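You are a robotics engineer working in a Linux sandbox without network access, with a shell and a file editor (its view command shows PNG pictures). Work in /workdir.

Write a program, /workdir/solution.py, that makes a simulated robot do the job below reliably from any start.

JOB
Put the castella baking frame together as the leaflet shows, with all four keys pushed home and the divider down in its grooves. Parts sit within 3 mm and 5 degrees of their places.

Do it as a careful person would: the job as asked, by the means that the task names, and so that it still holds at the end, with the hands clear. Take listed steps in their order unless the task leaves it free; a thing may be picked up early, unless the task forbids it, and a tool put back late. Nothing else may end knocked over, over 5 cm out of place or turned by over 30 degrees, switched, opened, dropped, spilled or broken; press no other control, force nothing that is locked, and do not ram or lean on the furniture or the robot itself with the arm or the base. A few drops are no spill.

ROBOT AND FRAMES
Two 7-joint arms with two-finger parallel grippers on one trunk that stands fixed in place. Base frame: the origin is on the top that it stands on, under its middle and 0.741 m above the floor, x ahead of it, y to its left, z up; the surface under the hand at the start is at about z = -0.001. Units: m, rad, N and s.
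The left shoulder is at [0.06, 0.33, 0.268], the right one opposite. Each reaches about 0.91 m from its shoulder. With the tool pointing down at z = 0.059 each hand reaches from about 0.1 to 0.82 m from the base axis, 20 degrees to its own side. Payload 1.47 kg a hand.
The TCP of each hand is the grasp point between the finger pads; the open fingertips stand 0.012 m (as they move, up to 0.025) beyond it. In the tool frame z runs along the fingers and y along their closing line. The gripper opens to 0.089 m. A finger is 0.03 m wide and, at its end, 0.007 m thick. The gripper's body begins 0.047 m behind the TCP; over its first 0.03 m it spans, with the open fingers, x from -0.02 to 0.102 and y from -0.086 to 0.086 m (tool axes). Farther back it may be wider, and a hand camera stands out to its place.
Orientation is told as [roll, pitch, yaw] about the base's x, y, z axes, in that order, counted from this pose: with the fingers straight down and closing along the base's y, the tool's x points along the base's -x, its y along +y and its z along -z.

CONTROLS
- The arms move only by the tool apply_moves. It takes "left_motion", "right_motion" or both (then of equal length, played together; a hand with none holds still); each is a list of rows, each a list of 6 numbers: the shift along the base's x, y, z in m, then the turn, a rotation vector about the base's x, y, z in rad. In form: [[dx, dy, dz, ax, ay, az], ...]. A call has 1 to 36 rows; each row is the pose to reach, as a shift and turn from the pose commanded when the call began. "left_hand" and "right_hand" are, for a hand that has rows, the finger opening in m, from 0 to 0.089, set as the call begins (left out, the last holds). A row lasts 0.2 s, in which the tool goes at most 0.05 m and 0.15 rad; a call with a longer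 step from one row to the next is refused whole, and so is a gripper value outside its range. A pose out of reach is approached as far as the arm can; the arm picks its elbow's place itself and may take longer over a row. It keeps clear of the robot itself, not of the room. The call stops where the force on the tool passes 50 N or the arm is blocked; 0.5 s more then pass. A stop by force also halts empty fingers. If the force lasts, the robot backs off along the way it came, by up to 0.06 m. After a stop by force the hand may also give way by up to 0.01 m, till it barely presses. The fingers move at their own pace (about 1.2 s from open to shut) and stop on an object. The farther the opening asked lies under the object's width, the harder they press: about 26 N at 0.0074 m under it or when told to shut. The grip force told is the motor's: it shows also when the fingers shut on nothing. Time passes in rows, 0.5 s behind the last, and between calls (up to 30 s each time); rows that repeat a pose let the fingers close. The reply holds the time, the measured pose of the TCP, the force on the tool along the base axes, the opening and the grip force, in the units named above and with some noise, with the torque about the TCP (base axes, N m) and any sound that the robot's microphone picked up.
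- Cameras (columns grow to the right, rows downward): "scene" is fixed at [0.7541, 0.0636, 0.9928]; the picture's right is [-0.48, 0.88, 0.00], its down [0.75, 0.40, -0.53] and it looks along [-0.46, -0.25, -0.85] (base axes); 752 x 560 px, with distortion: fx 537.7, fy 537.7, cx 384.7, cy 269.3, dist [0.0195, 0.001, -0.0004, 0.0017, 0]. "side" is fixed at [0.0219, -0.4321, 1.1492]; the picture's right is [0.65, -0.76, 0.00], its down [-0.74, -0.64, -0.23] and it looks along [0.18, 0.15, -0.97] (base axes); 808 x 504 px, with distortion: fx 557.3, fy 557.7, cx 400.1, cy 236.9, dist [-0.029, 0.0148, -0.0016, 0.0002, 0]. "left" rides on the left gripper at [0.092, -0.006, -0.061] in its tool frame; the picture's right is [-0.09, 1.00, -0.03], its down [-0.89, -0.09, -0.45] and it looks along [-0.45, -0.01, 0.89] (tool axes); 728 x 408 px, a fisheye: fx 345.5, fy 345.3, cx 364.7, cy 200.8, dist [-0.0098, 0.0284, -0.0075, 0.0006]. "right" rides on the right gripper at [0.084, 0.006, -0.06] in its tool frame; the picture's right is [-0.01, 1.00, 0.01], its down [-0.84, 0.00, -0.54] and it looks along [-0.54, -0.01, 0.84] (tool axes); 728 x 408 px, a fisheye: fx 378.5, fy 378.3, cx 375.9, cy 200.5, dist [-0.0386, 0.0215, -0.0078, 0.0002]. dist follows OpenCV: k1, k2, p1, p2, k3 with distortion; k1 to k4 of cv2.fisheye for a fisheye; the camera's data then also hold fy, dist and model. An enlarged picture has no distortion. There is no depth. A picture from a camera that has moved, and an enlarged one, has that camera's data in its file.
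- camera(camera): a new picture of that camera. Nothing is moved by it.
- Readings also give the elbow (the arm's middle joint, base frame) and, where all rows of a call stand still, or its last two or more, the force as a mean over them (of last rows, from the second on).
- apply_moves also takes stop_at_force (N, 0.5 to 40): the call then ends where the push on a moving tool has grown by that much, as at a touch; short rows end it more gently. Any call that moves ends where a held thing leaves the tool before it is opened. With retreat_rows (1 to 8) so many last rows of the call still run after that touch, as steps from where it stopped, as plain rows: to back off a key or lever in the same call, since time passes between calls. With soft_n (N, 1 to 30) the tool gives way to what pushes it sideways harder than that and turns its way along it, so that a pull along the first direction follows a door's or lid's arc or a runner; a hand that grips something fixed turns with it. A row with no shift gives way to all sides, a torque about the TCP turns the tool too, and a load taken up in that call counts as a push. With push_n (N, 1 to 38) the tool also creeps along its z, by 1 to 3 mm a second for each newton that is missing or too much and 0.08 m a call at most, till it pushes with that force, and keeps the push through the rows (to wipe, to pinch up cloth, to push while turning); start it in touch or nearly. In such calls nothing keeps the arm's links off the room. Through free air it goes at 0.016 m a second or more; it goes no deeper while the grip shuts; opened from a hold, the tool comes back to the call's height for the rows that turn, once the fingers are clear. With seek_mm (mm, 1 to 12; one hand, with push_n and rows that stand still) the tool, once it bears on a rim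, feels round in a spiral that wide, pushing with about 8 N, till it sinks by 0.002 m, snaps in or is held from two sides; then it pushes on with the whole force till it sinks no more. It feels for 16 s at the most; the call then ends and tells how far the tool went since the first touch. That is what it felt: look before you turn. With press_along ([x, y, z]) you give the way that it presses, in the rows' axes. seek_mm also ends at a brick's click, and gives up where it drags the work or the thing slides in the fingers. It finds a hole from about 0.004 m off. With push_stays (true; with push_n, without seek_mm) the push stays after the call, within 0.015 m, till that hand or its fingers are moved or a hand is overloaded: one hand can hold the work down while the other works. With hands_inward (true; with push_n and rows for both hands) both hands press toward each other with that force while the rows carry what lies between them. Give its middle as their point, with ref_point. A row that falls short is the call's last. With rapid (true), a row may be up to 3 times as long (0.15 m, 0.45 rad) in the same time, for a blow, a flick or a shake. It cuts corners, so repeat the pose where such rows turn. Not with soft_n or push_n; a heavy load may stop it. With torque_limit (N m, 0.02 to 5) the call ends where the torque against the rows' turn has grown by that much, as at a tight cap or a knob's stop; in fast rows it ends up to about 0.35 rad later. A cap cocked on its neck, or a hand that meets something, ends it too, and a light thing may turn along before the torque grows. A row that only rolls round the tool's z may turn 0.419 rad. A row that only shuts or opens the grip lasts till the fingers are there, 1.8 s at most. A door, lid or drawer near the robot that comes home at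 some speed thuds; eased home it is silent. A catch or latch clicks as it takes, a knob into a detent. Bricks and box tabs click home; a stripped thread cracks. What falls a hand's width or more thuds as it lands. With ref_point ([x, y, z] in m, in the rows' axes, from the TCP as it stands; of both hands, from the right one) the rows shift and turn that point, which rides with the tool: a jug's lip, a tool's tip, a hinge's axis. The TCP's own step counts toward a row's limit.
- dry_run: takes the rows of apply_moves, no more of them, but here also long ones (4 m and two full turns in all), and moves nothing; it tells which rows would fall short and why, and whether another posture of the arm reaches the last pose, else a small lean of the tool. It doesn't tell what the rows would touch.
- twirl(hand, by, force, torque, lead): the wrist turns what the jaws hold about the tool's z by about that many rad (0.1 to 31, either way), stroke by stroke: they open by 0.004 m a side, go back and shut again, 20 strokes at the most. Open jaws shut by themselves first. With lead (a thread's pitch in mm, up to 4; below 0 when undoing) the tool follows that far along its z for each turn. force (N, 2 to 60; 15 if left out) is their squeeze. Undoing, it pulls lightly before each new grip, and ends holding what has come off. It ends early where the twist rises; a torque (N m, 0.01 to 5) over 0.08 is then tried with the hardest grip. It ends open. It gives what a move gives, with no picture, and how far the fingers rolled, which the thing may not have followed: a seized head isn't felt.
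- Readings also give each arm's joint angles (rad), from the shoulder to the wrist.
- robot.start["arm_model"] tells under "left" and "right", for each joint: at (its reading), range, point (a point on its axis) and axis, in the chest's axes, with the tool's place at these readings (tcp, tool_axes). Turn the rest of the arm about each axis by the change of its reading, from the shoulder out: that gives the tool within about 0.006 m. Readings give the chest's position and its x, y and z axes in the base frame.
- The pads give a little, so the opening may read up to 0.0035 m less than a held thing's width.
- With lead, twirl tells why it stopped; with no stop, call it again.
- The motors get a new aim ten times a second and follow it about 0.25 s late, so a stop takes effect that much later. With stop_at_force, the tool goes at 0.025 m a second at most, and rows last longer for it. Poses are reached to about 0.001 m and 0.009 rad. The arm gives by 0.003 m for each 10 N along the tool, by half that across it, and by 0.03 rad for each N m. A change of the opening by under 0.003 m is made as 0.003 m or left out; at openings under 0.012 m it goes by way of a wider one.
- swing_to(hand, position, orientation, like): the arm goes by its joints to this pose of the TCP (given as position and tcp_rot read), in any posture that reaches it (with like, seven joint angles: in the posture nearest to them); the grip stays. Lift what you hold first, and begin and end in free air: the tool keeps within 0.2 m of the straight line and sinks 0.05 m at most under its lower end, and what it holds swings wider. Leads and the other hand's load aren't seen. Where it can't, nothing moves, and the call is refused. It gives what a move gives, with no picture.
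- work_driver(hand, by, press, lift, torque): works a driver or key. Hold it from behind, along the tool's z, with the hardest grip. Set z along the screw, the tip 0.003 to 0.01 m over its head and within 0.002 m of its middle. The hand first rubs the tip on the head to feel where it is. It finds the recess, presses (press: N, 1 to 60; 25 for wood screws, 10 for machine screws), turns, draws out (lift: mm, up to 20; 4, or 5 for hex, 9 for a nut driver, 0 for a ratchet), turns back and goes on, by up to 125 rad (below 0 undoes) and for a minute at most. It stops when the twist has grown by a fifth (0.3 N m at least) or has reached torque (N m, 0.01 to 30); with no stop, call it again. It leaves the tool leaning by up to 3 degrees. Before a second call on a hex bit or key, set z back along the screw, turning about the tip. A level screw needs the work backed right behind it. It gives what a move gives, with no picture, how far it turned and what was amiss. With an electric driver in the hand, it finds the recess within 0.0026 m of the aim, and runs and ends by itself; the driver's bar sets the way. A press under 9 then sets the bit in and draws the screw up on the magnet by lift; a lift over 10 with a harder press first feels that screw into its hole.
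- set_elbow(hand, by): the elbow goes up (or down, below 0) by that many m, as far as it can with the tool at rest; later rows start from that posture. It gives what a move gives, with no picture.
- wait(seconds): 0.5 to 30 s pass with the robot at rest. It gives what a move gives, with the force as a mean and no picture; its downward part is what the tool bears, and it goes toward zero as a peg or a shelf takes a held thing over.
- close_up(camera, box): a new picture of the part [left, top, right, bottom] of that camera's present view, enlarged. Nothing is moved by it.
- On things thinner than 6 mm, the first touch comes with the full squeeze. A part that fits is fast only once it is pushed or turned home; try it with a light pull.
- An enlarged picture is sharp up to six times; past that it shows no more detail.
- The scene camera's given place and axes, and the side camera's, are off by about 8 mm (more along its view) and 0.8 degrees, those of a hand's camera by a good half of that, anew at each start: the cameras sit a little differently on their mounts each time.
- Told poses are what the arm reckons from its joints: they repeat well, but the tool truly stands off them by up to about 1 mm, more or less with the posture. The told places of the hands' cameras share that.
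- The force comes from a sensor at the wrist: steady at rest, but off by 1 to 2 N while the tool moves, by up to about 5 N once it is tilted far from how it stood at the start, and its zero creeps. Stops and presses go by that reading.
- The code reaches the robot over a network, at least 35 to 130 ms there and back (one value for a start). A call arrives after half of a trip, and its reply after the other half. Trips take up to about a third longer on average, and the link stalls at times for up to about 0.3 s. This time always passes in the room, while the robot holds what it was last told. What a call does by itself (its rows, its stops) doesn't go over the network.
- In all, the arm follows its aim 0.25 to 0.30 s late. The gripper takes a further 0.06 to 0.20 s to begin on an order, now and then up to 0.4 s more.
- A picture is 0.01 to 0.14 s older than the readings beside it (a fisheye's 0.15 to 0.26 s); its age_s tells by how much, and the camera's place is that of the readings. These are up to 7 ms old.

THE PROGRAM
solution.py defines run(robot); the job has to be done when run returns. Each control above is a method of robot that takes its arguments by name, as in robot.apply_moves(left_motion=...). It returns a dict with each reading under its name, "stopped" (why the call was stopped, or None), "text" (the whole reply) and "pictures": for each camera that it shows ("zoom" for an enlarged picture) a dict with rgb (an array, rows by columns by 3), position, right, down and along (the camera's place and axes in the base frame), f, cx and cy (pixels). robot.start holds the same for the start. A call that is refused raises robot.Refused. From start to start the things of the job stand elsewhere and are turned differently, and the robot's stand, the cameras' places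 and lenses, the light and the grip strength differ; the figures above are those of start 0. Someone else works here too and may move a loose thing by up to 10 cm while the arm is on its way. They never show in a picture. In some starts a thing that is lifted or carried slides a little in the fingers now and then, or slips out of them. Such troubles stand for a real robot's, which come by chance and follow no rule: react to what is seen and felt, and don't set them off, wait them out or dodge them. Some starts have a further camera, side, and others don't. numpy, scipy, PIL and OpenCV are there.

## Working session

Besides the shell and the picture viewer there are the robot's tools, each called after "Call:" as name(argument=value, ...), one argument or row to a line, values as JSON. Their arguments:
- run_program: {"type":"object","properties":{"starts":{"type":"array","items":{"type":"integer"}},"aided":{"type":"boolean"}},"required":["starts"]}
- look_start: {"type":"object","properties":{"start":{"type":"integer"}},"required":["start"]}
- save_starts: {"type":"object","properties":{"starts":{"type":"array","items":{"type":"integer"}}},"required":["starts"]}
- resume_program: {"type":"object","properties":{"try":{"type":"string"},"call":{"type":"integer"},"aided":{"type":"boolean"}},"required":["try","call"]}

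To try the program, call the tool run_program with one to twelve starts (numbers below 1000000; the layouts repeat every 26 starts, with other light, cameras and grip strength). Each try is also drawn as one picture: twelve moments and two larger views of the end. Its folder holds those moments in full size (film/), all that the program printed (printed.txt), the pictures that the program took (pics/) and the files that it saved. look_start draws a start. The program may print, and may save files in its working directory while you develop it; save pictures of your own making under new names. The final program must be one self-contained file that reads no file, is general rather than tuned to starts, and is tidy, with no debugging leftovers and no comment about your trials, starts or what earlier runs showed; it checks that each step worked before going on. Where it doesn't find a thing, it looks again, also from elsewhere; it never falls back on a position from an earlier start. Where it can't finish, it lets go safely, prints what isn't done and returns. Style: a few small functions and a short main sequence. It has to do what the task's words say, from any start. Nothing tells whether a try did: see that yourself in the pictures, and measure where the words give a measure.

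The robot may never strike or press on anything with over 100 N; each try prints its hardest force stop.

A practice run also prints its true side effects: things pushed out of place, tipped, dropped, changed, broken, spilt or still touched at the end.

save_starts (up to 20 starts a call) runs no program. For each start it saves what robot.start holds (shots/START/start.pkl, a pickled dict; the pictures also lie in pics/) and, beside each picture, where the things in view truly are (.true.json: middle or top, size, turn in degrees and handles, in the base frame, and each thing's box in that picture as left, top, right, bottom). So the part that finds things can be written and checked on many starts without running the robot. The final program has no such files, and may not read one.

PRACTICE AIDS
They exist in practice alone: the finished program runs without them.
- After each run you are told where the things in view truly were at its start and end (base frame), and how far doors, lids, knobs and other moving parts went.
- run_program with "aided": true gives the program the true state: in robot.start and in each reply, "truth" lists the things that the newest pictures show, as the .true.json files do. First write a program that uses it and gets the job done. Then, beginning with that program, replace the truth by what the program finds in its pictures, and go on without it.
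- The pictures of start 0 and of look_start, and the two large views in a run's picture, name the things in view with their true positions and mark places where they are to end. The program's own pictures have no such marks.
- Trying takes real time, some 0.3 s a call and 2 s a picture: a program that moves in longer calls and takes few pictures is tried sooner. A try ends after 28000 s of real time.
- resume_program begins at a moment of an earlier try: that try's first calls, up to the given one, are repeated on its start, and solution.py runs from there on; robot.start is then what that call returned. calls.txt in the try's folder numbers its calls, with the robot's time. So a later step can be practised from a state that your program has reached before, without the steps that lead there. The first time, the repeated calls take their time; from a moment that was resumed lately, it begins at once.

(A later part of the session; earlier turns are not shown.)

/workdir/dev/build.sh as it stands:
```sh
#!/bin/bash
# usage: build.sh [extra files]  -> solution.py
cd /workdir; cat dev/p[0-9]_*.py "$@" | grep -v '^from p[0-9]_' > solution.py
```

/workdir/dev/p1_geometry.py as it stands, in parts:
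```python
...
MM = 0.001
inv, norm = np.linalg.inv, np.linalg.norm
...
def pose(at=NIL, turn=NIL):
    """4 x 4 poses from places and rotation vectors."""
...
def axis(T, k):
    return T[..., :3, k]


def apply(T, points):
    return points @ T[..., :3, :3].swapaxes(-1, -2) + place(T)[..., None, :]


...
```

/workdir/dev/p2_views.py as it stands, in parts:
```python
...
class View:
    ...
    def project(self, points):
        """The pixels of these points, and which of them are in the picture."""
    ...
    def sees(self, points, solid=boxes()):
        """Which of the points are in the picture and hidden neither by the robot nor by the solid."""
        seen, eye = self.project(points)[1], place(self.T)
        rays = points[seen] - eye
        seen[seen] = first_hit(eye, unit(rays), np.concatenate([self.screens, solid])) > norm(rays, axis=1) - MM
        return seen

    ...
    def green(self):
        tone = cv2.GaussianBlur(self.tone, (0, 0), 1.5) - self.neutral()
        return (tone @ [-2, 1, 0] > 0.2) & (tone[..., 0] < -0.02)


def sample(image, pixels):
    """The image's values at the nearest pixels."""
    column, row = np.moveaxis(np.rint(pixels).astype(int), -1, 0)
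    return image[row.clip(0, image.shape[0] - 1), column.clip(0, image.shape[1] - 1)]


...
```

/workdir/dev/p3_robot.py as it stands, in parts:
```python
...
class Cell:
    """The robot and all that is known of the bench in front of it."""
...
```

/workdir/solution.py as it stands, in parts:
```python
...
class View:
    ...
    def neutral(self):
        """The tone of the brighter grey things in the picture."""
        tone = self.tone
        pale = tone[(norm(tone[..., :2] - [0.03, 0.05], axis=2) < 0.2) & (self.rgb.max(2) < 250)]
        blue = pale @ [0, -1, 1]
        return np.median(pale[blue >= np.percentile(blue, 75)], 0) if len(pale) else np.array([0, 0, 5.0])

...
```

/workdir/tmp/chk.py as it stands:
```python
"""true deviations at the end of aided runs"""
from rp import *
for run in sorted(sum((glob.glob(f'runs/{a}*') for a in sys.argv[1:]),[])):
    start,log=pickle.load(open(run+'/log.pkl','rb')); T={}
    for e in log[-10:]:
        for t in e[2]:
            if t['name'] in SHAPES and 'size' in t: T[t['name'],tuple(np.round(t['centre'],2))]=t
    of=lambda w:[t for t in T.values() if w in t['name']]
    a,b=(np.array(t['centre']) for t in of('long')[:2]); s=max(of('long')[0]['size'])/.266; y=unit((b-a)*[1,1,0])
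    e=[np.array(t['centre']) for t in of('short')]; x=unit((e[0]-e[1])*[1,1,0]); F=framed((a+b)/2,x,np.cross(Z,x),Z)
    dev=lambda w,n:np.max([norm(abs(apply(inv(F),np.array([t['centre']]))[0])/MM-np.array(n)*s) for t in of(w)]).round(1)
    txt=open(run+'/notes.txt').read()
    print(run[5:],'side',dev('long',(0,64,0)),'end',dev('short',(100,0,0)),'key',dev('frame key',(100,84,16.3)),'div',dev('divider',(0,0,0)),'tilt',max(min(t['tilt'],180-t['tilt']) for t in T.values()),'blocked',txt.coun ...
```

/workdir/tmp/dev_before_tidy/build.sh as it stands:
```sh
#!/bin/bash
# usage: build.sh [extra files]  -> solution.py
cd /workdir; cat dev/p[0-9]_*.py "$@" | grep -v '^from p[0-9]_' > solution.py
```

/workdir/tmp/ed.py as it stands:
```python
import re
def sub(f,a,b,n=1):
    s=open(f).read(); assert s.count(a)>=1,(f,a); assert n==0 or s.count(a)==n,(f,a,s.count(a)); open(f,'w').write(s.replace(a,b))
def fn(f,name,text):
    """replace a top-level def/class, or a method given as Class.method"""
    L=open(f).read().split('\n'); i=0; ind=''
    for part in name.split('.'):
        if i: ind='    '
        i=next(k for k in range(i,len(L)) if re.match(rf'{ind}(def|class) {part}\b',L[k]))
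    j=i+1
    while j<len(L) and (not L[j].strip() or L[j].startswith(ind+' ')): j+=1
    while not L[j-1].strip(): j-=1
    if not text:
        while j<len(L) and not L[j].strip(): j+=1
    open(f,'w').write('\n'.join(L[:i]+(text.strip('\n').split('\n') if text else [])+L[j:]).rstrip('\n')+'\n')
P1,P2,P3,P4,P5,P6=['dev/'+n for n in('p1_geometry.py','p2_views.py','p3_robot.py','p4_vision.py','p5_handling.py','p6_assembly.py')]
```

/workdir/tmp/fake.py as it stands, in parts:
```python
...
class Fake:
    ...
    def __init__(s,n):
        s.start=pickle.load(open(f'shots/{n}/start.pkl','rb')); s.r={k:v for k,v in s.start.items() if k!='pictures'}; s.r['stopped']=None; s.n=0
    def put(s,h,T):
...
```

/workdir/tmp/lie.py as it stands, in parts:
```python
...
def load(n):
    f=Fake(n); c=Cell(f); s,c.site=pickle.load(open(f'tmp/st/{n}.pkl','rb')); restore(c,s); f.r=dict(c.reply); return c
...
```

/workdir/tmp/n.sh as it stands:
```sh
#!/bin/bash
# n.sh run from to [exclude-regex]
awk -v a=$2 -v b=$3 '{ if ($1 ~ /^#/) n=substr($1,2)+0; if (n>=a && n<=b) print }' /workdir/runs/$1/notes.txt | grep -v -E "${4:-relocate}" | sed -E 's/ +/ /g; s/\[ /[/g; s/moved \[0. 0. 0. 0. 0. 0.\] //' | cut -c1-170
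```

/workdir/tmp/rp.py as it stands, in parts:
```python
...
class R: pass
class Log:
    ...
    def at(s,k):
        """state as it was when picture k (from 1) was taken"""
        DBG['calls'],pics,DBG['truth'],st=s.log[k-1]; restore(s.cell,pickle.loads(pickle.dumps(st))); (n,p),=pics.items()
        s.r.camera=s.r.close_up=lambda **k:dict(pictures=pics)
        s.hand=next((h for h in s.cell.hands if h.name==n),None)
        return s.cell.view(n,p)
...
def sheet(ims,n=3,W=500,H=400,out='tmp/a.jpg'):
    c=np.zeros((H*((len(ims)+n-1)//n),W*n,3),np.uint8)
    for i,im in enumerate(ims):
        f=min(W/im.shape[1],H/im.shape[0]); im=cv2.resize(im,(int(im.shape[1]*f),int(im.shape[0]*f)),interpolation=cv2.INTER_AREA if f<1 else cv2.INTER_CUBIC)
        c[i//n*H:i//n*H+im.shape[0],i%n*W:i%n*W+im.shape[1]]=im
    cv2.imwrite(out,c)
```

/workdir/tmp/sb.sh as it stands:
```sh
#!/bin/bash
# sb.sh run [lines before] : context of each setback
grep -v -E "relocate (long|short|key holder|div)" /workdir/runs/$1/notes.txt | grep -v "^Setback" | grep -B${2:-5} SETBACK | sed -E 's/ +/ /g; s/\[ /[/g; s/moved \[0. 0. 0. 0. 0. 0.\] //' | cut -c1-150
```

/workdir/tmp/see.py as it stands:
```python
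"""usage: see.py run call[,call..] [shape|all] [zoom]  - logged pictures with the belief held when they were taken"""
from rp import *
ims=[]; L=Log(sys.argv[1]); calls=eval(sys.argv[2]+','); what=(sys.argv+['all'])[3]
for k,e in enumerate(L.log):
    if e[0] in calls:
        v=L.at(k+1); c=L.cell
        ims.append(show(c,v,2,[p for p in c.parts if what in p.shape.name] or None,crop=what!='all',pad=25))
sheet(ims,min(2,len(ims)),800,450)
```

```bash
cd /workdir && python tmp/chk.py 038; bash tmp/sb.sh 038_start215 6 | cut -c1-200 | head -60
```

```text
038_start208 side 0.6 end 0.2 key 1.8 div 0.7 tilt 0 blocked 0 astray 0 setbacks 1 thud 1
038_start209 side 1.0 end 0.8 key 2.3 div 0.5 tilt 0 blocked 0 astray 0 setbacks 0 thud 0
038_start210 side 0.8 end 0.9 key 2.1 div 0.7 tilt 0 blocked 0 astray 0 setbacks 1 thud 0
038_start211 side 0.6 end 0.0 key 1.5 div 0.5 tilt 0 blocked 0 astray 0 setbacks 0 thud 0
038_start212 side 0.7 end 0.8 key 2.1 div 1.6 tilt 0 blocked 0 astray 0 setbacks 0 thud 0
038_start213 side 0.7 end 0.5 key 1.6 div 1.0 tilt 0 blocked 0 astray 0 setbacks 0 thud 0
038_start214 side 0.5 end 1.5 key 2.2 div 0.5 tilt 0 blocked 0 astray 0 setbacks 0 thud 0
038_start215 side 0.8 end 0.8 key 1.9 div 0.7 tilt 0 blocked 0 astray 0 setbacks 10 thud 1
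038_start216 side 0.8 end 0.0 key 1.9 div 1.6 tilt 0 blocked 0 astray 0 setbacks 1 thud 0
038_start217 side 1.2 end 0.1 key 2.4 div 0.7 tilt 0 blocked 0 astray 2 setbacks 3 thud 1
#86 short end moved [-5.2 1.1 0. 0. 0. -93.6] sup 0.74/165 err [-6.3 -0.9 12.3 0.1 0. ]
#88 look right 1 pic 26 view [0. 0. 0. 0. 0. 0.]
#88 long side moved [0.8 0.7 0. 0. 0. -5.5] sup 1.00/78 err [0.6 0.2 0.3 -0.7 0. ]
#91 grip long side 0.0172 0.0169 [-0.1 -0.2 0.2]
#94 look left 1 pic 27 view [0. 0. 0. 0. 0. 0.]
#94 short end moved [6.2 1. 0. 0. 0. -6.7] sup 0.54/114 err [-0. 0.1 12.3 -0.3 0. ]
#94 SETBACK assemble join slide_home take look
--
#141 short end moved [-2.1 5.8 0. 0. 0. -141. ] sup 0.73/165 err [-4.5 0.9 12.3 0.2 0. ]
#143 look right 1 pic 41 view [0. 0. 0. 0. 0. 0.]
#143 long side moved [0.6 -0.9 0. 0. 0. -2.1] sup 1.00/75 err [1.1 0. 0.3 -0.5 0. ]
#146 grip long side 0.0172 0.0169 [-0.1 0.1 0.4]
#149 look left 1 pic 42 view [0. 0. 0. 0. 0. 0.]
#149 short end moved [4.2 -3.2 0. 0. 0. -0.8] sup 0.43/113 err [-0.3 -2.3 12.3 0.2 0. ]
#149 SETBACK assemble join slide_home take look
--
#196 short end moved [-3.7 8.3 0. 0. 0. -148.9] sup 0.73/166 err [-5.8 1.3 12.3 -0.1 0. ]
#198 look right 1 pic 56 view [0. 0. 0. 0. 0. 0.]
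#198 long side moved [0.8 -0.5 0. 0. 0. -3.8] sup 0.94/145 err [0.9 0.1 0.3 -0.3 0. ]
#201 grip long side 0.0172 0.0169 [0. 0.2 0.4]
#204 look left 1 pic 57 view [0. 0. 0. 0. 0. 0.]
#204 short end moved [3.3 -0.6 0. 0. 0. -11.1] sup 0.49/93 err [-2.6 0.7 12.3 -0.7 0. ]
#204 SETBACK assemble join slide_home take look
--
#277 short end moved [2. 0.5 0. 0. 0. 2.7] sup 0.76/160 err [-5.2 -1.7 12.3 -0.4 0. ]
#279 look right 1 pic 75 view [0. 0. 0. 0. 0. 0.]
#279 long side moved [0.3 0.7 0. 0. 0. -0.9] sup 1.00/75 err [0.7 0.1 0.3 0.2 0. ]
#282 grip long side 0.0169 0.0169 [-0.2 0.3 0.8]
#285 look left 1 pic 76 view [0. 0. 0. 0. 0. 0.]
#285 short end moved [5.1 -0.2 0. 0. 0. 10.3] sup 0.39/114 err [-0.1 -1.9 12.3 0.1 0. ]
#285 SETBACK assemble join slide_home take look
--
#332 short end moved [-4. 3.9 0. 0. 0. -145.8] sup 0.62/165 err [-7.5 1. 12.3 -0.2 0. ]
#334 look right 1 pic 90 view [0. 0. 0. 0. 0. 0.]
#334 long side moved [1.1 -0.7 0. 0. 0. -3.8] sup 1.00/72 err [1.4 0.4 0.3 -0. 0. ]
#337 grip long side 0.0169 0.0169 [0.1 0.5 -0.1]
#340 look left 1 pic 91 view [0. 0. 0. 0. 0. 0.]
#340 short end moved [8.4 -4. 0. 0. 0. 1.9] sup 0.51/113 err [0.9 -3. 12.3 -0. 0. ]
#340 SETBACK assemble join slide_home take look
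--
#378 short end moved [-0. 0.6 -1.3 -3.8 18.4 -2.9] sup 0.95/58 err [-0.9 0.7 0. -0.5 0. ]
#380 set down [0.34 -0.37 0.27 -2.13 0.23 1.01]
#382 joint left 8.29 [0.01 0. 0.03] [-0.3 0. -0.96] [0.01 0. 0.03] [-0.3 0. -0.96]
#387 look right 1 pic 104 view [0. 0. 0. 0. 0. 0.]
#387 long side moved [-1. 1.3 0. 0. 0. 6. ] sup 0.93/149 err [-0.8 1.1 0.3 -0.1 0. ]
#387 short end moved [2.8 1.1 0. 0. 0. -109.4] sup 0.59/157 err [1. -0.8 12.3 0.3 0. ]
#387 SETBACK assemble join slide_home study look
--
#432 short end moved [-4.9 2.5 0. 0. 0. -61.6] sup 0.72/162 err [-5.1 -0.2 12.3 0.1 0. ]
#434 look right 1 pic 118 view [0. 0. 0. 0. 0. 0.]
#434 long side moved [0.3 0.5 0. 0. 0. -8.4] sup 1.00/145 err [0.4 0.8 0.3 -0.5 0. ]
#437 grip long side 0.0172 0.0169 [0.3 -0.2 -0.6]
#440 look left 1 pic 119 view [0. 0. 0. 0. 0. 0.]
#440 short end moved [3.3 0.7 0. 0. 0. -8. ] sup 0.50/93 err [-1.8 0.5 12.3 -0.4 0. ]
#440 SETBACK assemble join slide_home take look
--
#487 short end moved [-7.7 0.7 0. 0. 0. -101.2] sup 0.73/167 err [-6.3 0.3 12.3 0.4 0. ]
#489 look right 1 pic 133 view [0. 0. 0. 0. 0. 0.]
#489 long side moved [1. -0.5 0. 0. 0. 0.3] sup 1.00/100 err [0.3 0.3 0.3 0.2 0. ]
#492 grip long side 0.0172 0.0169 [0. -0.3 -0.3]
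```

```bash
cd /workdir && bash tmp/n.sh 038_start215 60 142 relocate | cut -c1-200; python tmp/see.py 038_start215 77,86,94,141
```

```text
#63 look left 1 pic 22 view [0. 0. 0. 0. 0. 0.]
#63 long side moved [-0.1 3.9 -0.9 63.5 -10.6 -5.7] sup 0.72/32 err [-0.5 3.3 5.2 -0.6 0. ]
#65 STOP apply_moves stopped in row 11 (left hand): the force on the tool changed by as much as was asked; the commanded pose now lies on the row's line, as far along as 
#65 set down [-0.06 0.28 5.33 8.35 0.38 -2.2 ]
#67 lift short end right 1.72 0.0349 [0. 0. 0.03] [0. 0. -1.]
#73 look right 1 pic 23 view [0. 0. 0. 0. 0. 0.]
#73 short end moved [1. 0.2 0. 0. 0. 0.6] sup 0.99/158 err [0.6 0.4 0.3 -0.3 0. ]
#76 grip short end 0.0172 0.0169 [0.3 0.1 0.1]
#80 look right 1 pic 24 view [0. 0. 0. 0. 0. 0.]
#80 short end moved [1.2 0.3 1.3 -0.7 -2.3 -4.1] sup 0.96/88 err [1.5 -0.2 1.1 0.1 0. ]
#82 set down [0.46 0.33 0.58 -2.43 -0.05 2.73]
#84 joint left 7.29 [0.02 0. 0.03] [0. 0. -1.] [0.01 0. 0.03] [-0.3 0. -0.96]
#86 look right 1 pic 25 view [0. 0. 0. 0. 0. 0.]
#86 long side moved [0. -2.9 0. 0. 0. 2.4] sup 0.91/145 err [-0.1 -0.4 0.3 -0.4 0. ]
#86 short end moved [-5.2 1.1 0. 0. 0. -93.6] sup 0.74/165 err [-6.3 -0.9 12.3 0.1 0. ]
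#88 look right 1 pic 26 view [0. 0. 0. 0. 0. 0.]
#88 long side moved [0.8 0.7 0. 0. 0. -5.5] sup 1.00/78 err [0.6 0.2 0.3 -0.7 0. ]
#91 grip long side 0.0172 0.0169 [-0.1 -0.2 0.2]
#94 look left 1 pic 27 view [0. 0. 0. 0. 0. 0.]
#94 short end moved [6.2 1. 0. 0. 0. -6.7] sup 0.54/114 err [-0. 0.1 12.3 -0.3 0. ]
#94 SETBACK assemble join slide_home take look
Setback: a short end is not where it was.
#122 look left 10 pic 37 view [0.01 0.08 0.12 0.55 0.07 0.26]
#122 long side sup 0.81/774 err [0.7 -0.7 0.3 -0.1 0. ]
#122 long side sup 0.86/672 err [0.3 0. 0.3 -0.7 0. ]
#122 key holder sup 0.89/361 err None
#122 short end sup 0.90/754 err [-0.5 1. 0.3 -0.4 0. ]
#122 short end sup 0.40/723 err [-0.8 -1.2 12.3 0.4 0. ]
#122 divider sup 0.80/448 err [-0. 0.8 0.3 0.2 0. ]
#122 key sup 0.87/264 err [0.2 1. 0.1 0.5 0. ]
#122 key sup 0.88/246 err [-0.1 0.4 -0.1 -0.1 0. ]
#122 key sup 0.84/210 err [0.1 1.1 0.2 2.2 0. ]
#122 key sup 0.86/206 err [0.2 0.5 0.2 0.3 0. ]
#122 found short end [0.51 -0. 0.02] [-0. 0. 1.] 0.873
#122 key 0.856 [-0. 0. 1.] [-0.2 0.4 -0.6 -0.2 0. ]
#122 key 0.858 [0. -0. 1.] [-0.1 0.8 0.7 0.6 0. ]
#122 key 0.811 [-0. 0. 1.] [-0.2 0.2 0.3 0.9 0. ]
#122 key 0.807 [-0. -0. 1.] [-0.1 0.8 -0.2 3.5 0. ]
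#122 site -0.273 40.2 [0.44 -0.09 0.04] [0.99 -0.12 0. ]
#122 site 1.21 40.2 [0.39 -0.11 0.04] [0.99 -0.11 0. ]
#122 site 1.22 40.3 [0.46 -0.11 0.04] [0.11 0.99 0. ]
#122 site 1.22 40.2 [0.46 -0.11 0.04] [-0.11 -0.99 0. ]
#122 lift short end left 1.72 0.0349 [0. 0. 0.03] [0. 0. -1.]
#125 look left 1 pic 38 view [0. 0. 0. 0. 0. 0.]
#125 short end moved [-0.8 -0.5 0. 0. 0. -3. ] sup 0.97/99 err [0.2 -0.7 0.5 -0. 0. ]
#128 grip short end 0.0172 0.0169 [0.1 -0.2 0.3]
#132 look left 1 pic 39 view [0. 0. 0. 0. 0. 0.]
#132 short end moved [0.2 -0.6 -0.2 1.3 -14.4 -2.8] sup 0.95/58 err [0.7 -0.5 -0.7 0.2 0. ]
#134 set down [0.09 -0. 0.08 -1.64 4.04 -1.89]
#136 joint left 7.29 [0.02 0. 0.03] [0. 0. -1.] [0.01 0. 0.03] [-0.3 0. -0.96]
#141 look right 1 pic 40 view [0. 0. 0. 0. 0. 0.]
#141 long side moved [0.2 0.9 0. 0. 0. 5.9] sup 0.92/141 err [0.5 0.9 0.3 -0.3 0. ]
#141 short end moved [-2.1 5.8 0. 0. 0. -141. ] sup 0.73/165 err [-4.5 0.9 12.3 0.2 0. ]
```

View /workdir/tmp/a.jpg

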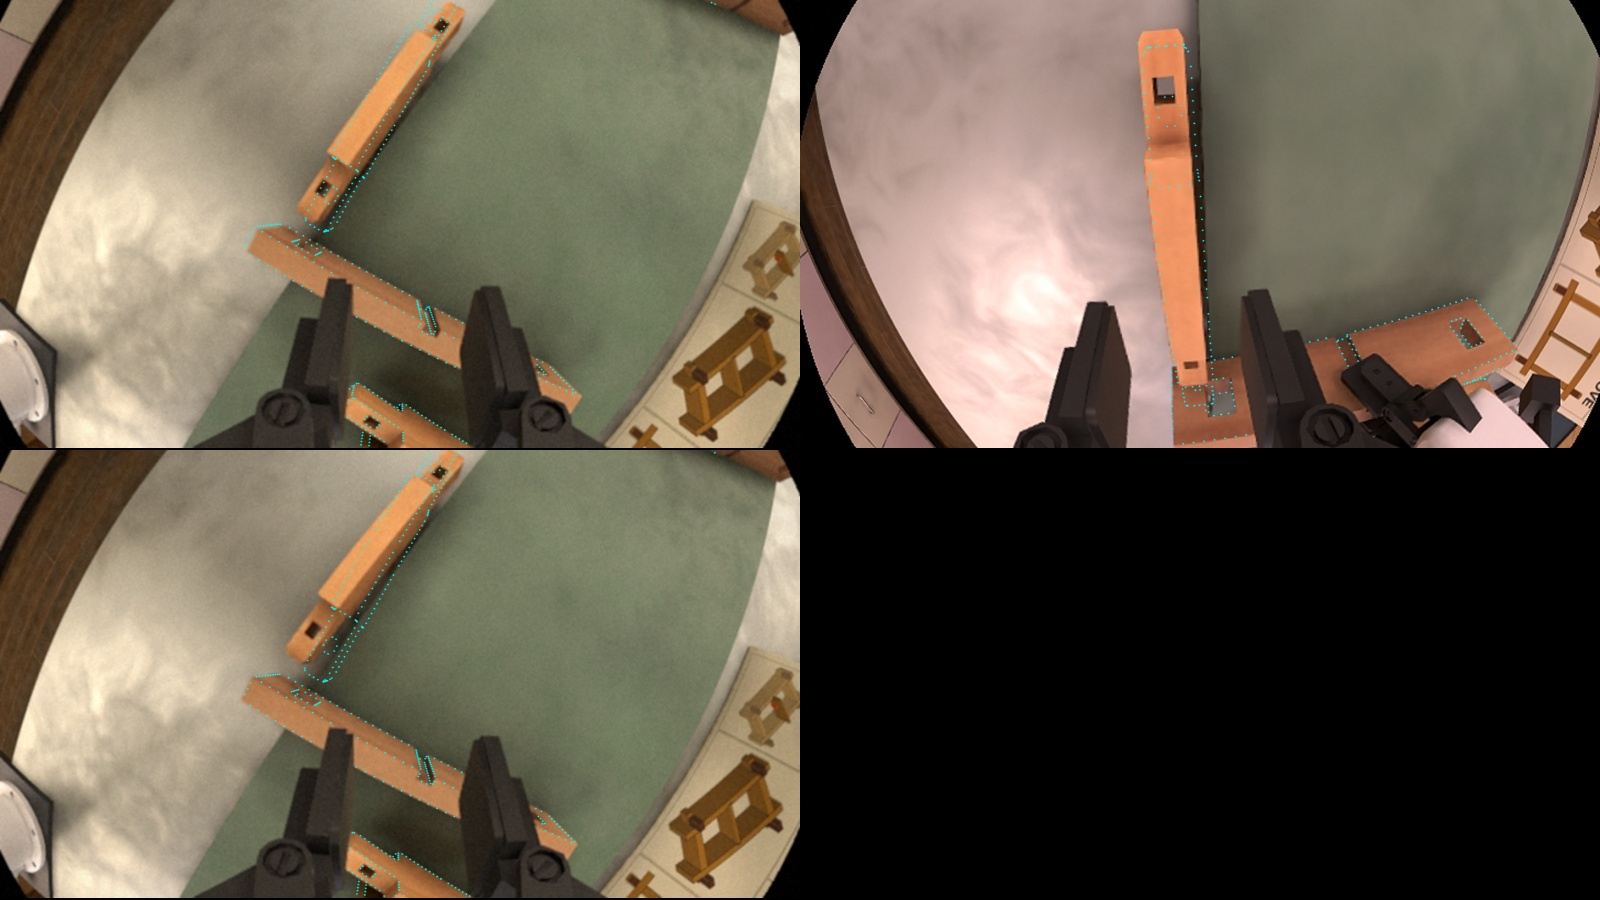

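```bash
cd /workdir && cat > tmp/bd.py <<'EOF'
from rp import *
import json
def truth_board(run,log,start):
    for t in start.get('truth',[])+sum((e[2] for e in log[:30]),[]):
        if t['name']=='green prep board' and 'size' in t: return t
for run in sorted(sum((glob.glob(f'runs/{a}*') for a in sys.argv[1:]),[])):
    if not os.path.exists(run+'/log.pkl'): continue
    start,log=pickle.load(open(run+'/log.pkl','rb')); t=truth_board(run,log,start)
    if t is None or len(log)<20: print(run,'no truth'); continue
    B,h,_=log[-1][3]['board']; o=apply(inv(B),np.array([t['centre']]))[0]/MM
    yaw=(np.degrees(np.arctan2(B[1,0],B[0,0]))-t['yaw']+90)%180-90
    print(run[5:],'off',o[:2].round(),'yaw %.1f'%yaw,'half',(h/MM).round(),'true',np.array(t['size'][:2])*500)
EOF
PYTHONPATH=$PYTHONPATH:tmp python tmp/bd.py 029 034 037 038
```

```text
029_start110 off [5. 2.] yaw -0.5 half [414. 170.] true [420.5 171. ]
029_start128 off [ 2. -0.] yaw 0.0 half [442. 166.] true [444. 165.]
029_start32 off [2. 4.] yaw 0.0 half [418. 172.] true [420.5 171. ]
029_start50 off [ 3. -1.] yaw 0.0 half [445. 168.] true [444. 165.]
029_start58 off [5. 2.] yaw 0.0 half [422. 172.] true [420.5 171. ]
029_start84 off [1. 3.] yaw 0.0 half [420. 171.] true [420.5 171. ]
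034_start37 off [4. 2.] yaw 0.0 half [438. 175.] true [436. 173.]
034_start46 off [ 1. -1.] yaw 0.5 half [419. 173.] true [416.5 170. ]
034_start47 off [5. 1.] yaw 0.0 half [421. 163.] true [424.5 162.5]
034_start48 off [-2. -1.] yaw 1.0 half [455. 169.] true [446.5 164.5]
034_start49 off [ 6. -0.] yaw 1.0 half [436. 168.] true [442.5 167. ]
034_start51 off [ 2. -2.] yaw -0.0 half [427. 174.] true [429.5 171. ]
034_start52 off [3. 2.] yaw -0.0 half [451. 166.] true [450.  163.5]
034_start54 off [1. 1.] yaw 0.0 half [422. 167.] true [424. 165.]
034_start60 off [-1. -2.] yaw -0.5 half [435. 170.] true [438.5 168. ]
034_start68 off [0. 0.] yaw -0.5 half [435. 164.] true [435.  161.5]
037_start201 off [ 4. -0.] yaw -0.0 half [438. 171.] true [440. 170.]
037_start202 off [1. 1.] yaw 0.5 half [418. 171.] true [416.5 170. ]
037_start203 off [3. 1.] yaw -0.5 half [425. 165.] true [424.5 162.5]
037_start204 off [-4. -1.] yaw 1.0 half [447. 164.] true [446.5 164.5]
037_start205 off [3. 0.] yaw 0.5 half [442. 167.] true [442.5 167. ]
037_start206 off [-1.  1.] yaw 0.5 half [446. 170.] true [444. 165.]
037_start207 off [ 7. -3.] yaw -0.0 half [422. 174.] true [429.5 171. ]
037_start37 off [5. 2.] yaw 0.0 half [440. 175.] true [436. 173.]
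037_start48 off [-2.  4.] yaw 1.0 half [460. 169.] true [446.5 164.5]
037_start68 off [-4.  1.] yaw -0.5 half [430. 165.] true [435.  161.5]
038_start208 off [ 2. -1.] yaw -0.0 half [454. 167.] true [450.  163.5]
038_start209 off [ 5. -1.] yaw 0.0 half [439. 182.] true [432.5 175. ]
038_start210 off [5. 1.] yaw 0.5 half [422. 166.] true [424. 165.]
038_start211 off [-0.  1.] yaw -0.5 half [427. 165.] true [430.  166.5]
038_start212 off [ 2. -1.] yaw -0.5 half [426. 169.] true [422.  164.5]
038_start213 off [-1.  3.] yaw -0.5 half [415. 164.] true [418. 162.]
038_start214 off [-1.  4.] yaw -0.5 half [421. 172.] true [420.5 171. ]
038_start215 off [62. 11.] yaw 6.5 half [486. 202.] true [437.5 161.5]
038_start216 off [ 3. -2.] yaw -0.5 half [436. 171.] true [438.5 168. ]
038_start217 off [ 1. -1.] yaw 0.5 half [436. 170.] true [434. 165.]
```

```bash
cd /workdir && cat > tmp/bd2.py <<'EOF'
from rp import *
L=Log(sys.argv[1]); names=[list(e[1])[0] for e in L.log]; k=names.index('scene'); j=k+1+(names[k+1]=='side')
views=[L.at(i+1) for i in range(j)]
cell=0.005; level=0.006
grid = np.dstack(np.broadcast_arrays(*np.meshgrid(np.arange(-0.2, 1.2, cell), np.arange(-1, 1, cell)), level))
votes, looks = np.zeros((2,) + grid.shape[:2]); ims=[]
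for view in views:
    seen = view.sees(grid.reshape(-1, 3)).reshape(looks.shape); looks += seen; g=view.green()
    votes += seen & sample(g, view.project(grid)[0])
    im=view.lens['rgb'][...,::-1].copy(); im[g]=im[g]//2+np.array([0,127,0],np.uint8); ims.append(im)
m=np.dstack([votes/np.maximum(looks,1)*255,(votes>looks/3.5)*150,looks*20]).astype(np.uint8).swapaxes(0,1).copy()
sheet([m]+ims,4,480,290)
EOF
PYTHONPATH=$PYTHONPATH:tmp python tmp/bd2.py 038_start215
```

```text
(no output)
```

View /workdir/tmp/a.jpg

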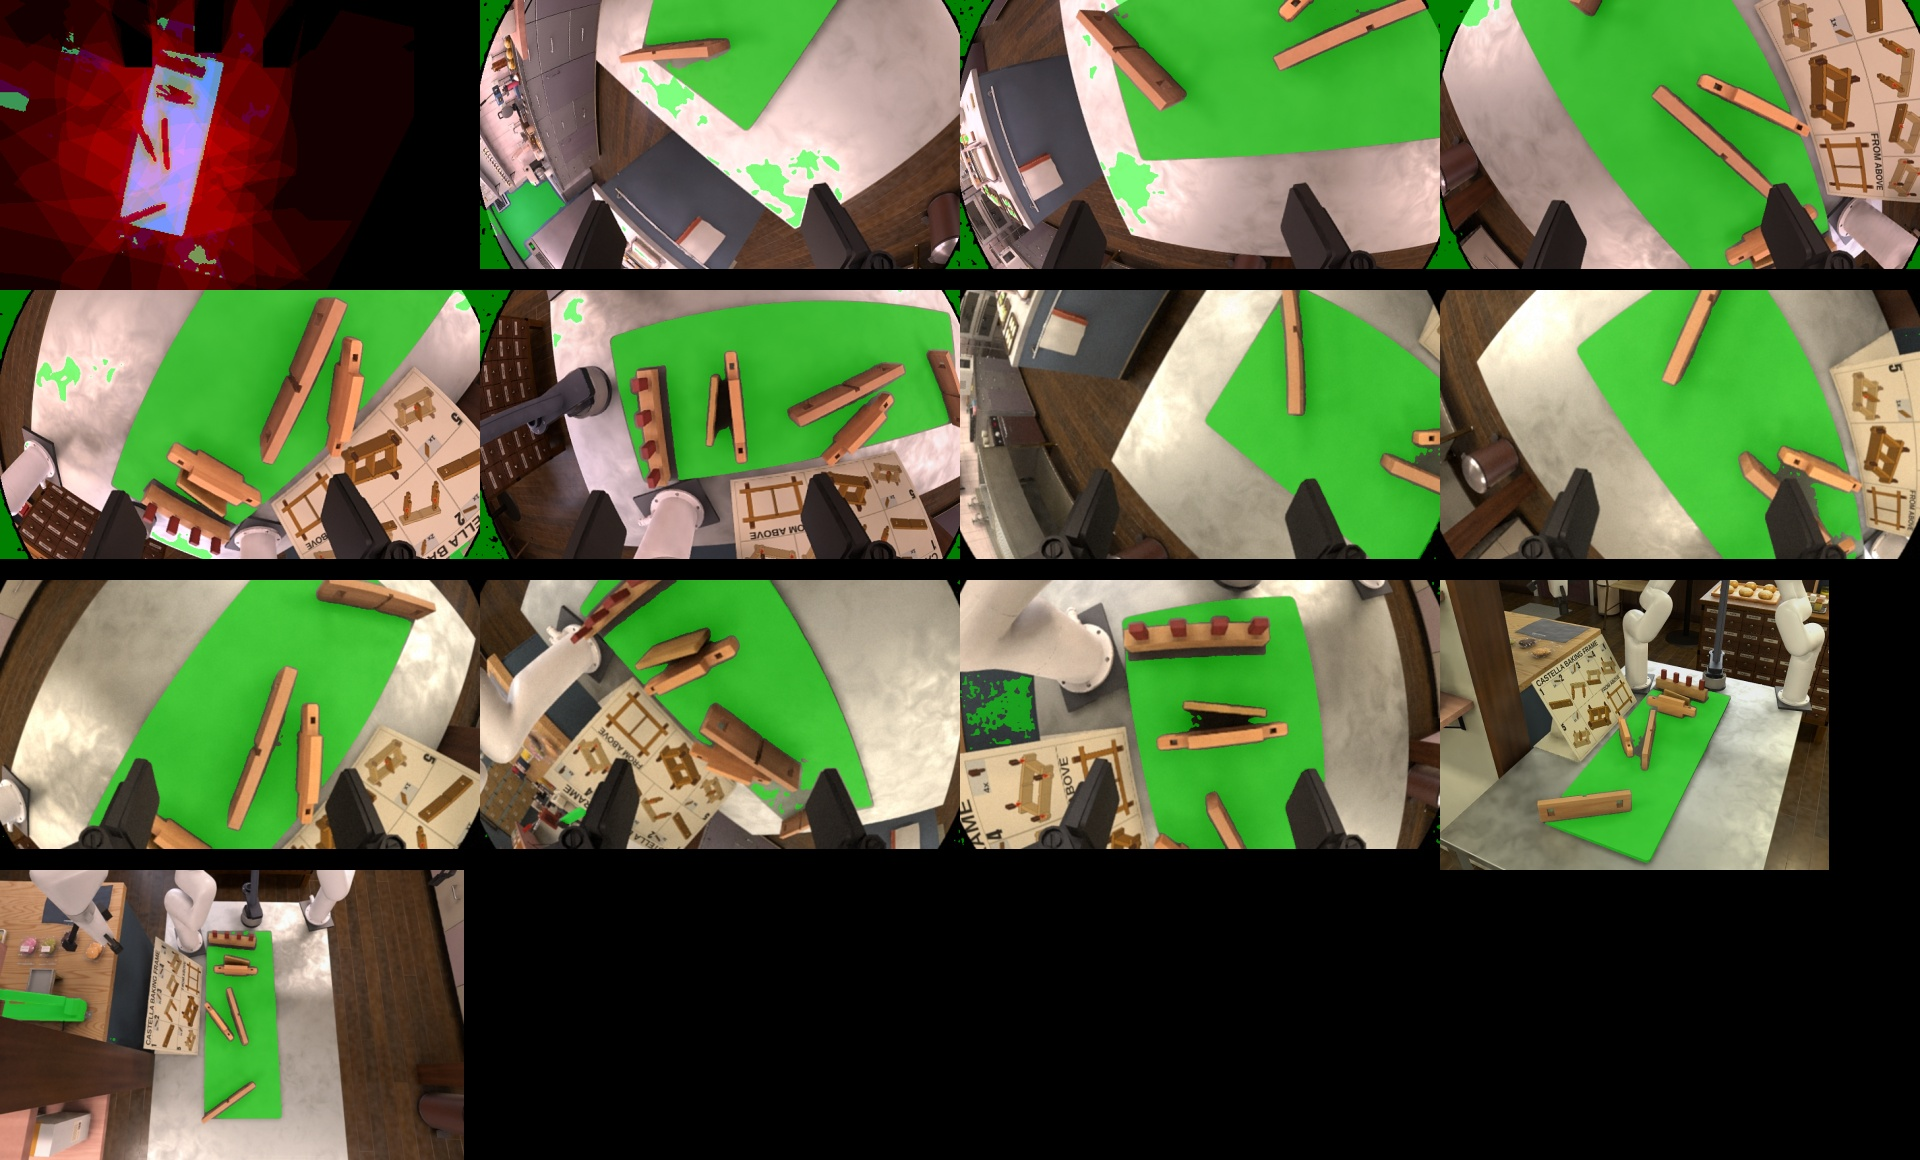

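```bash
cd /workdir && ls shots/3 shots/3/pics | head -20; cat > tmp/bd3.py <<'EOF'
from rp import *
import json
cell=0.005; level=0.006
grid = np.dstack(np.broadcast_arrays(*np.meshgrid(np.arange(-0.2, 1.2, cell), np.arange(-1, 1, cell)), level))
def maps(views):
    v0,v1,looks = np.zeros((3,) + grid.shape[:2],np.uint8)
    for view in views:
        seen = view.sees(grid.reshape(-1, 3)).reshape(looks.shape); looks += seen; g=view.green(); q=view.project(grid)[0]
        v0 += seen & sample(g, q); v1 += seen & sample(g&(view.rgb[...,0]<235), q)
    return v0,v1,looks
tb=lambda T: next((t for t in T if t['name']=='green prep board' and 'size' in t),None)
out=[]
def first(start):
    r=R(); r.start=start; c=Cell(r); return [c.view(n,p) for n,p in start['pictures'].items()]
half=int(sys.argv[1])
for run in sorted(glob.glob('runs/0[123]*'))[half::2]:
    try:
        L=Log(run[5:]); names=[list(e[1])[0] for e in L.log]; k=names.index('scene'); j=k+1+(names[k+1]=='side')
        t=tb(L.r.start.get('truth',[])+sum((e[2] for e in L.log[:30]),[]))
        if t is None or k>11 or k<8 or L.r.start['t']>1: continue
        out.append(('survey',run[5:],t,maps([L.at(i+1) for i in range(j)])))
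        out.append(('start',run[5:],t,maps(first(L.r.start))))
    except Exception as e: pass
for d in sorted(glob.glob('shots/*'))[half::2]:
    T=[]
    for f in glob.glob(d+'/**/*.true.json',recursive=True):
        x=json.load(open(f)); T+=x if isinstance(x,list) else next(v for v in x.values() if isinstance(v,list))
    t=tb(T)
    if t: out.append(('start',d,t,maps(first(pickle.load(open(d+'/start.pkl','rb'))))))
pickle.dump(out,open(f'tmp/bd{half}.pkl','wb')); print(len(out))
EOF
export PYTHONPATH=$PYTHONPATH:tmp OMP_NUM_THREADS=1; python tmp/bd3.py 0 & python tmp/bd3.py 1; wait
```

```text
shots/3:
pics
start.pkl

shots/3/pics:
000_left.json
000_left.png
000_left.true.json
000_right.json
000_right.png
000_right.true.json
000_scene.json
000_scene.png
000_scene.true.json
000_side.json
000_side.png
000_side.true.json
121
123
```

```bash
cd /workdir && cat > tmp/bd4.py <<'EOF'
from rp import *
cell=0.005; level=0.006
grid = np.dstack(np.broadcast_arrays(*np.meshgrid(np.arange(-0.2, 1.2, cell), np.arange(-1, 1, cell)), level))
D=pickle.load(open('tmp/bd0.pkl','rb'))+pickle.load(open('tmp/bd1.pkl','rb'))
frames = pose(turn=Z * np.radians(np.arange(0, 180, 0.5))[:, None])
def pts(votes,looks):
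    mask = cv2.morphologyEx((votes > looks / 3.5).astype(np.uint8), cv2.MORPH_OPEN, np.ones((5, 5)))
    count, labels = cv2.connectedComponents(cv2.dilate(mask, np.ones((13, 13))))
    return grid[(labels == np.bincount(labels[mask > 0]).argmax()) & (mask > 0)]
def old(points):
    spans = np.percentile(apply(inv(frames), points[::3]), [0.5, 99.5], axis=1)
    best = np.argmin(spans[1, :, 1] - spans[0, :, 1])
    return frames[best] @ pose(spans[:, best].mean(0)), np.ptp(spans[:, best, :2], axis=0) / 2 / 0.99
def new(points,thr=.25):
    frame=frames[np.argmin(np.ptp(np.percentile(points[::3]@axis(frames,1).T,[3,97],axis=0),axis=0))]
    keep=np.ones(len(points),bool)
    for v in apply(inv(frame),points)[:,:2].T:
        b=((v-v.min())/0.015).astype(int); n=np.bincount(b); keep&=n[b]>thr*n.max()
    return old(points[keep])
for name,f,k in (('old',old,0),('clip',old,1),('trim',new,0),('both',new,1)):
    for kind in ('survey','start'):
        E=[];N=[]
        for kd,run,t,m in D:
            if kd!=kind: continue
            B,h=f(pts(m[k],m[2])); o=apply(inv(B),np.array([t['centre']]))[0]/MM
            E.append(np.r_[o[:2],(np.degrees(np.arctan2(B[1,0],B[0,0]))-t['yaw']+90)%180-90,h/MM-np.array(t['size'][:2])*500]); N.append(run)
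        E=np.array(E); print(name,kind,len(E),'mean',E.mean(0).round(1),'sd',E.std(0).round(1),'max',abs(E).max(0).round(1),[N[i] for i in abs(E).argmax(0)])
EOF
PYTHONPATH=$PYTHONPATH:tmp python tmp/bd4.py
```

```text
old survey 95 mean [0.5 0.2 0.1 0.3 2.7] sd [7.  2.1 0.9 6.2 4.4] max [62.1 10.6  6.5 48.7 40.5] ['038_start215', '038_start215', '038_start215', '038_start215', '038_start215']
old start 149 mean [ 0.4 -0.2  0.2  5.1  7.6] sd [15.1  8.3  2.5 14.7 17.3] max [ 93.6  66.1  23.  121.6 185.9] ['034_start51', '034_start51', '034_start51', '034_start51', '034_start51']
clip survey 95 mean [-0.2  0.1 -0.  -0.3  2.3] sd [2.9 1.8 0.5 3.8 2.1] max [ 7.3  6.   1.5 13.1  8.3] ['026_start18', '021_start6', '021_start6', '037_start48', '024_start12']
clip start 149 mean [ 0.7 -0.8  0.1  3.4  5.4] sd [8.8 5.5 0.6 7.9 4.1] max [52.7 17.9  2.5 55.  17.8] ['038_start211', '015_start0', '033_start29', '038_start211', '015_start0']
trim survey 95 mean [-0.1  0.9 -0.1 -1.1  1.4] sd [5.1 2.8 0.6 6.  2.6] max [41.4 10.9  1.5 43.6  8.3] ['026_start18', '029_start32', '018_start8', '026_start18', '024_start12']
trim start 149 mean [2.2 0.5 0.3 2.9 4. ] sd [15.9  7.6  2.9 14.5  9.5] max [110.9  58.2  30.5 110.7  96.6] ['034_start51', '034_start51', '034_start51', '034_start51', '034_start51']
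both survey 95 mean [-0.1  0.9 -0.1 -1.1  1.4] sd [5.1 2.8 0.6 6.  2.6] max [41.4 10.9  1.5 43.6  8.3] ['026_start18', '029_start32', '018_start8', '026_start18', '024_start12']
both start 149 mean [ 1.5 -0.1  0.1  1.4  2.9] sd [10.3  5.5  1.   9.   4.5] max [52.1 16.8  3.5 54.6 15.4] ['038_start211', '015_start0', 'shots/6', '038_start211', '015_start0']
```

```bash
cd /workdir && cat > tmp/e.py <<'EOF'
from ed import *
fn(P2,'View.green','''    def green(self):
        """The pixels of the board's colour; overexposed ones have no colour to go by."""
        tone = cv2.GaussianBlur(self.tone, (0, 0), 1.5) - self.neutral()
        return (tone @ [-2, 1, 0] > 0.2) & (tone[..., 0] < -0.02) & (self.rgb[..., 0] < 235)
''')
EOF
PYTHONPATH=$PYTHONPATH:tmp python tmp/e.py && dev/build.sh dev/dbg.py && python -m py_compile solution.py; grep -B4 -A4 ASTRAY runs/038_start217/notes.txt | cut -c1-260;  grep -B4 -A3 ASTRAY runs/037_start205/notes.txt | cut -c1-260; df -h /workdir | tail -1
```

```text
#292 STOP swing_to stopped (right hand): the held thing left the tool; the commanded pose is now the measured one
#292 SOUND heard: thud
#292 SETBACK assemble insert_keys lower_into travel arrives swing swing take_reply check_load
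Setback: a key slipped out of the right hand.
#293 ASTRAY None [ 0.59  0.79 -0.05  1.02  0.8   1.08 -1.61] [-1.4 -0.2 -0.9]
#318     relocate key holder [0.92 0.91 0.53]
#318     relocate divider [0.84 0.84 0.09]
#318     relocate key [0.8  0.81 0.18]
#318     relocate long side [0.89 0.89 0.52]
--
#365 grip divider 0.0099 0.0098 [-0.1  0.  -0.2]
#367 STOP swing_to stopped (left hand): the held thing left the tool; the commanded pose is now the measured one
#367 SETBACK assemble insert_divider lower_into travel arrives swing take_reply check_load
Setback: a divider slipped out of the left hand.
#368 ASTRAY None [ 0.82  0.02 -0.05  2.    0.01  1.12 -1.49] [0.5 0.  0.2]
#389     relocate key holder [0.9  0.9  0.53]
#389     relocate long side [0.88 0.88 0.5 ]
#389     relocate long side [0.85 0.85 0.34]
#389     relocate short end [0.88 0.87 0.4 ]
#240 STOP swing_to stopped (right hand): the held thing left the tool; the commanded pose is now the measured one
#240 SOUND heard: thud
#240 SETBACK insert_keys lower_into travel arrives swing take_reply check_load
Setback: a key slipped out of the right hand.
#241 ASTRAY None [ 0.28 -0.26  0.02  2.24  0.    1.16  0.7 ] [-0.4 -0.2  0. ]
#266     relocate long side [0.9  0.9  0.39]
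#266     relocate long side [0.87 0.87 0.27]
#266     relocate key holder [0.81 0.81 0.38]
/dev/vda        252G   15G   67G  19% /
```

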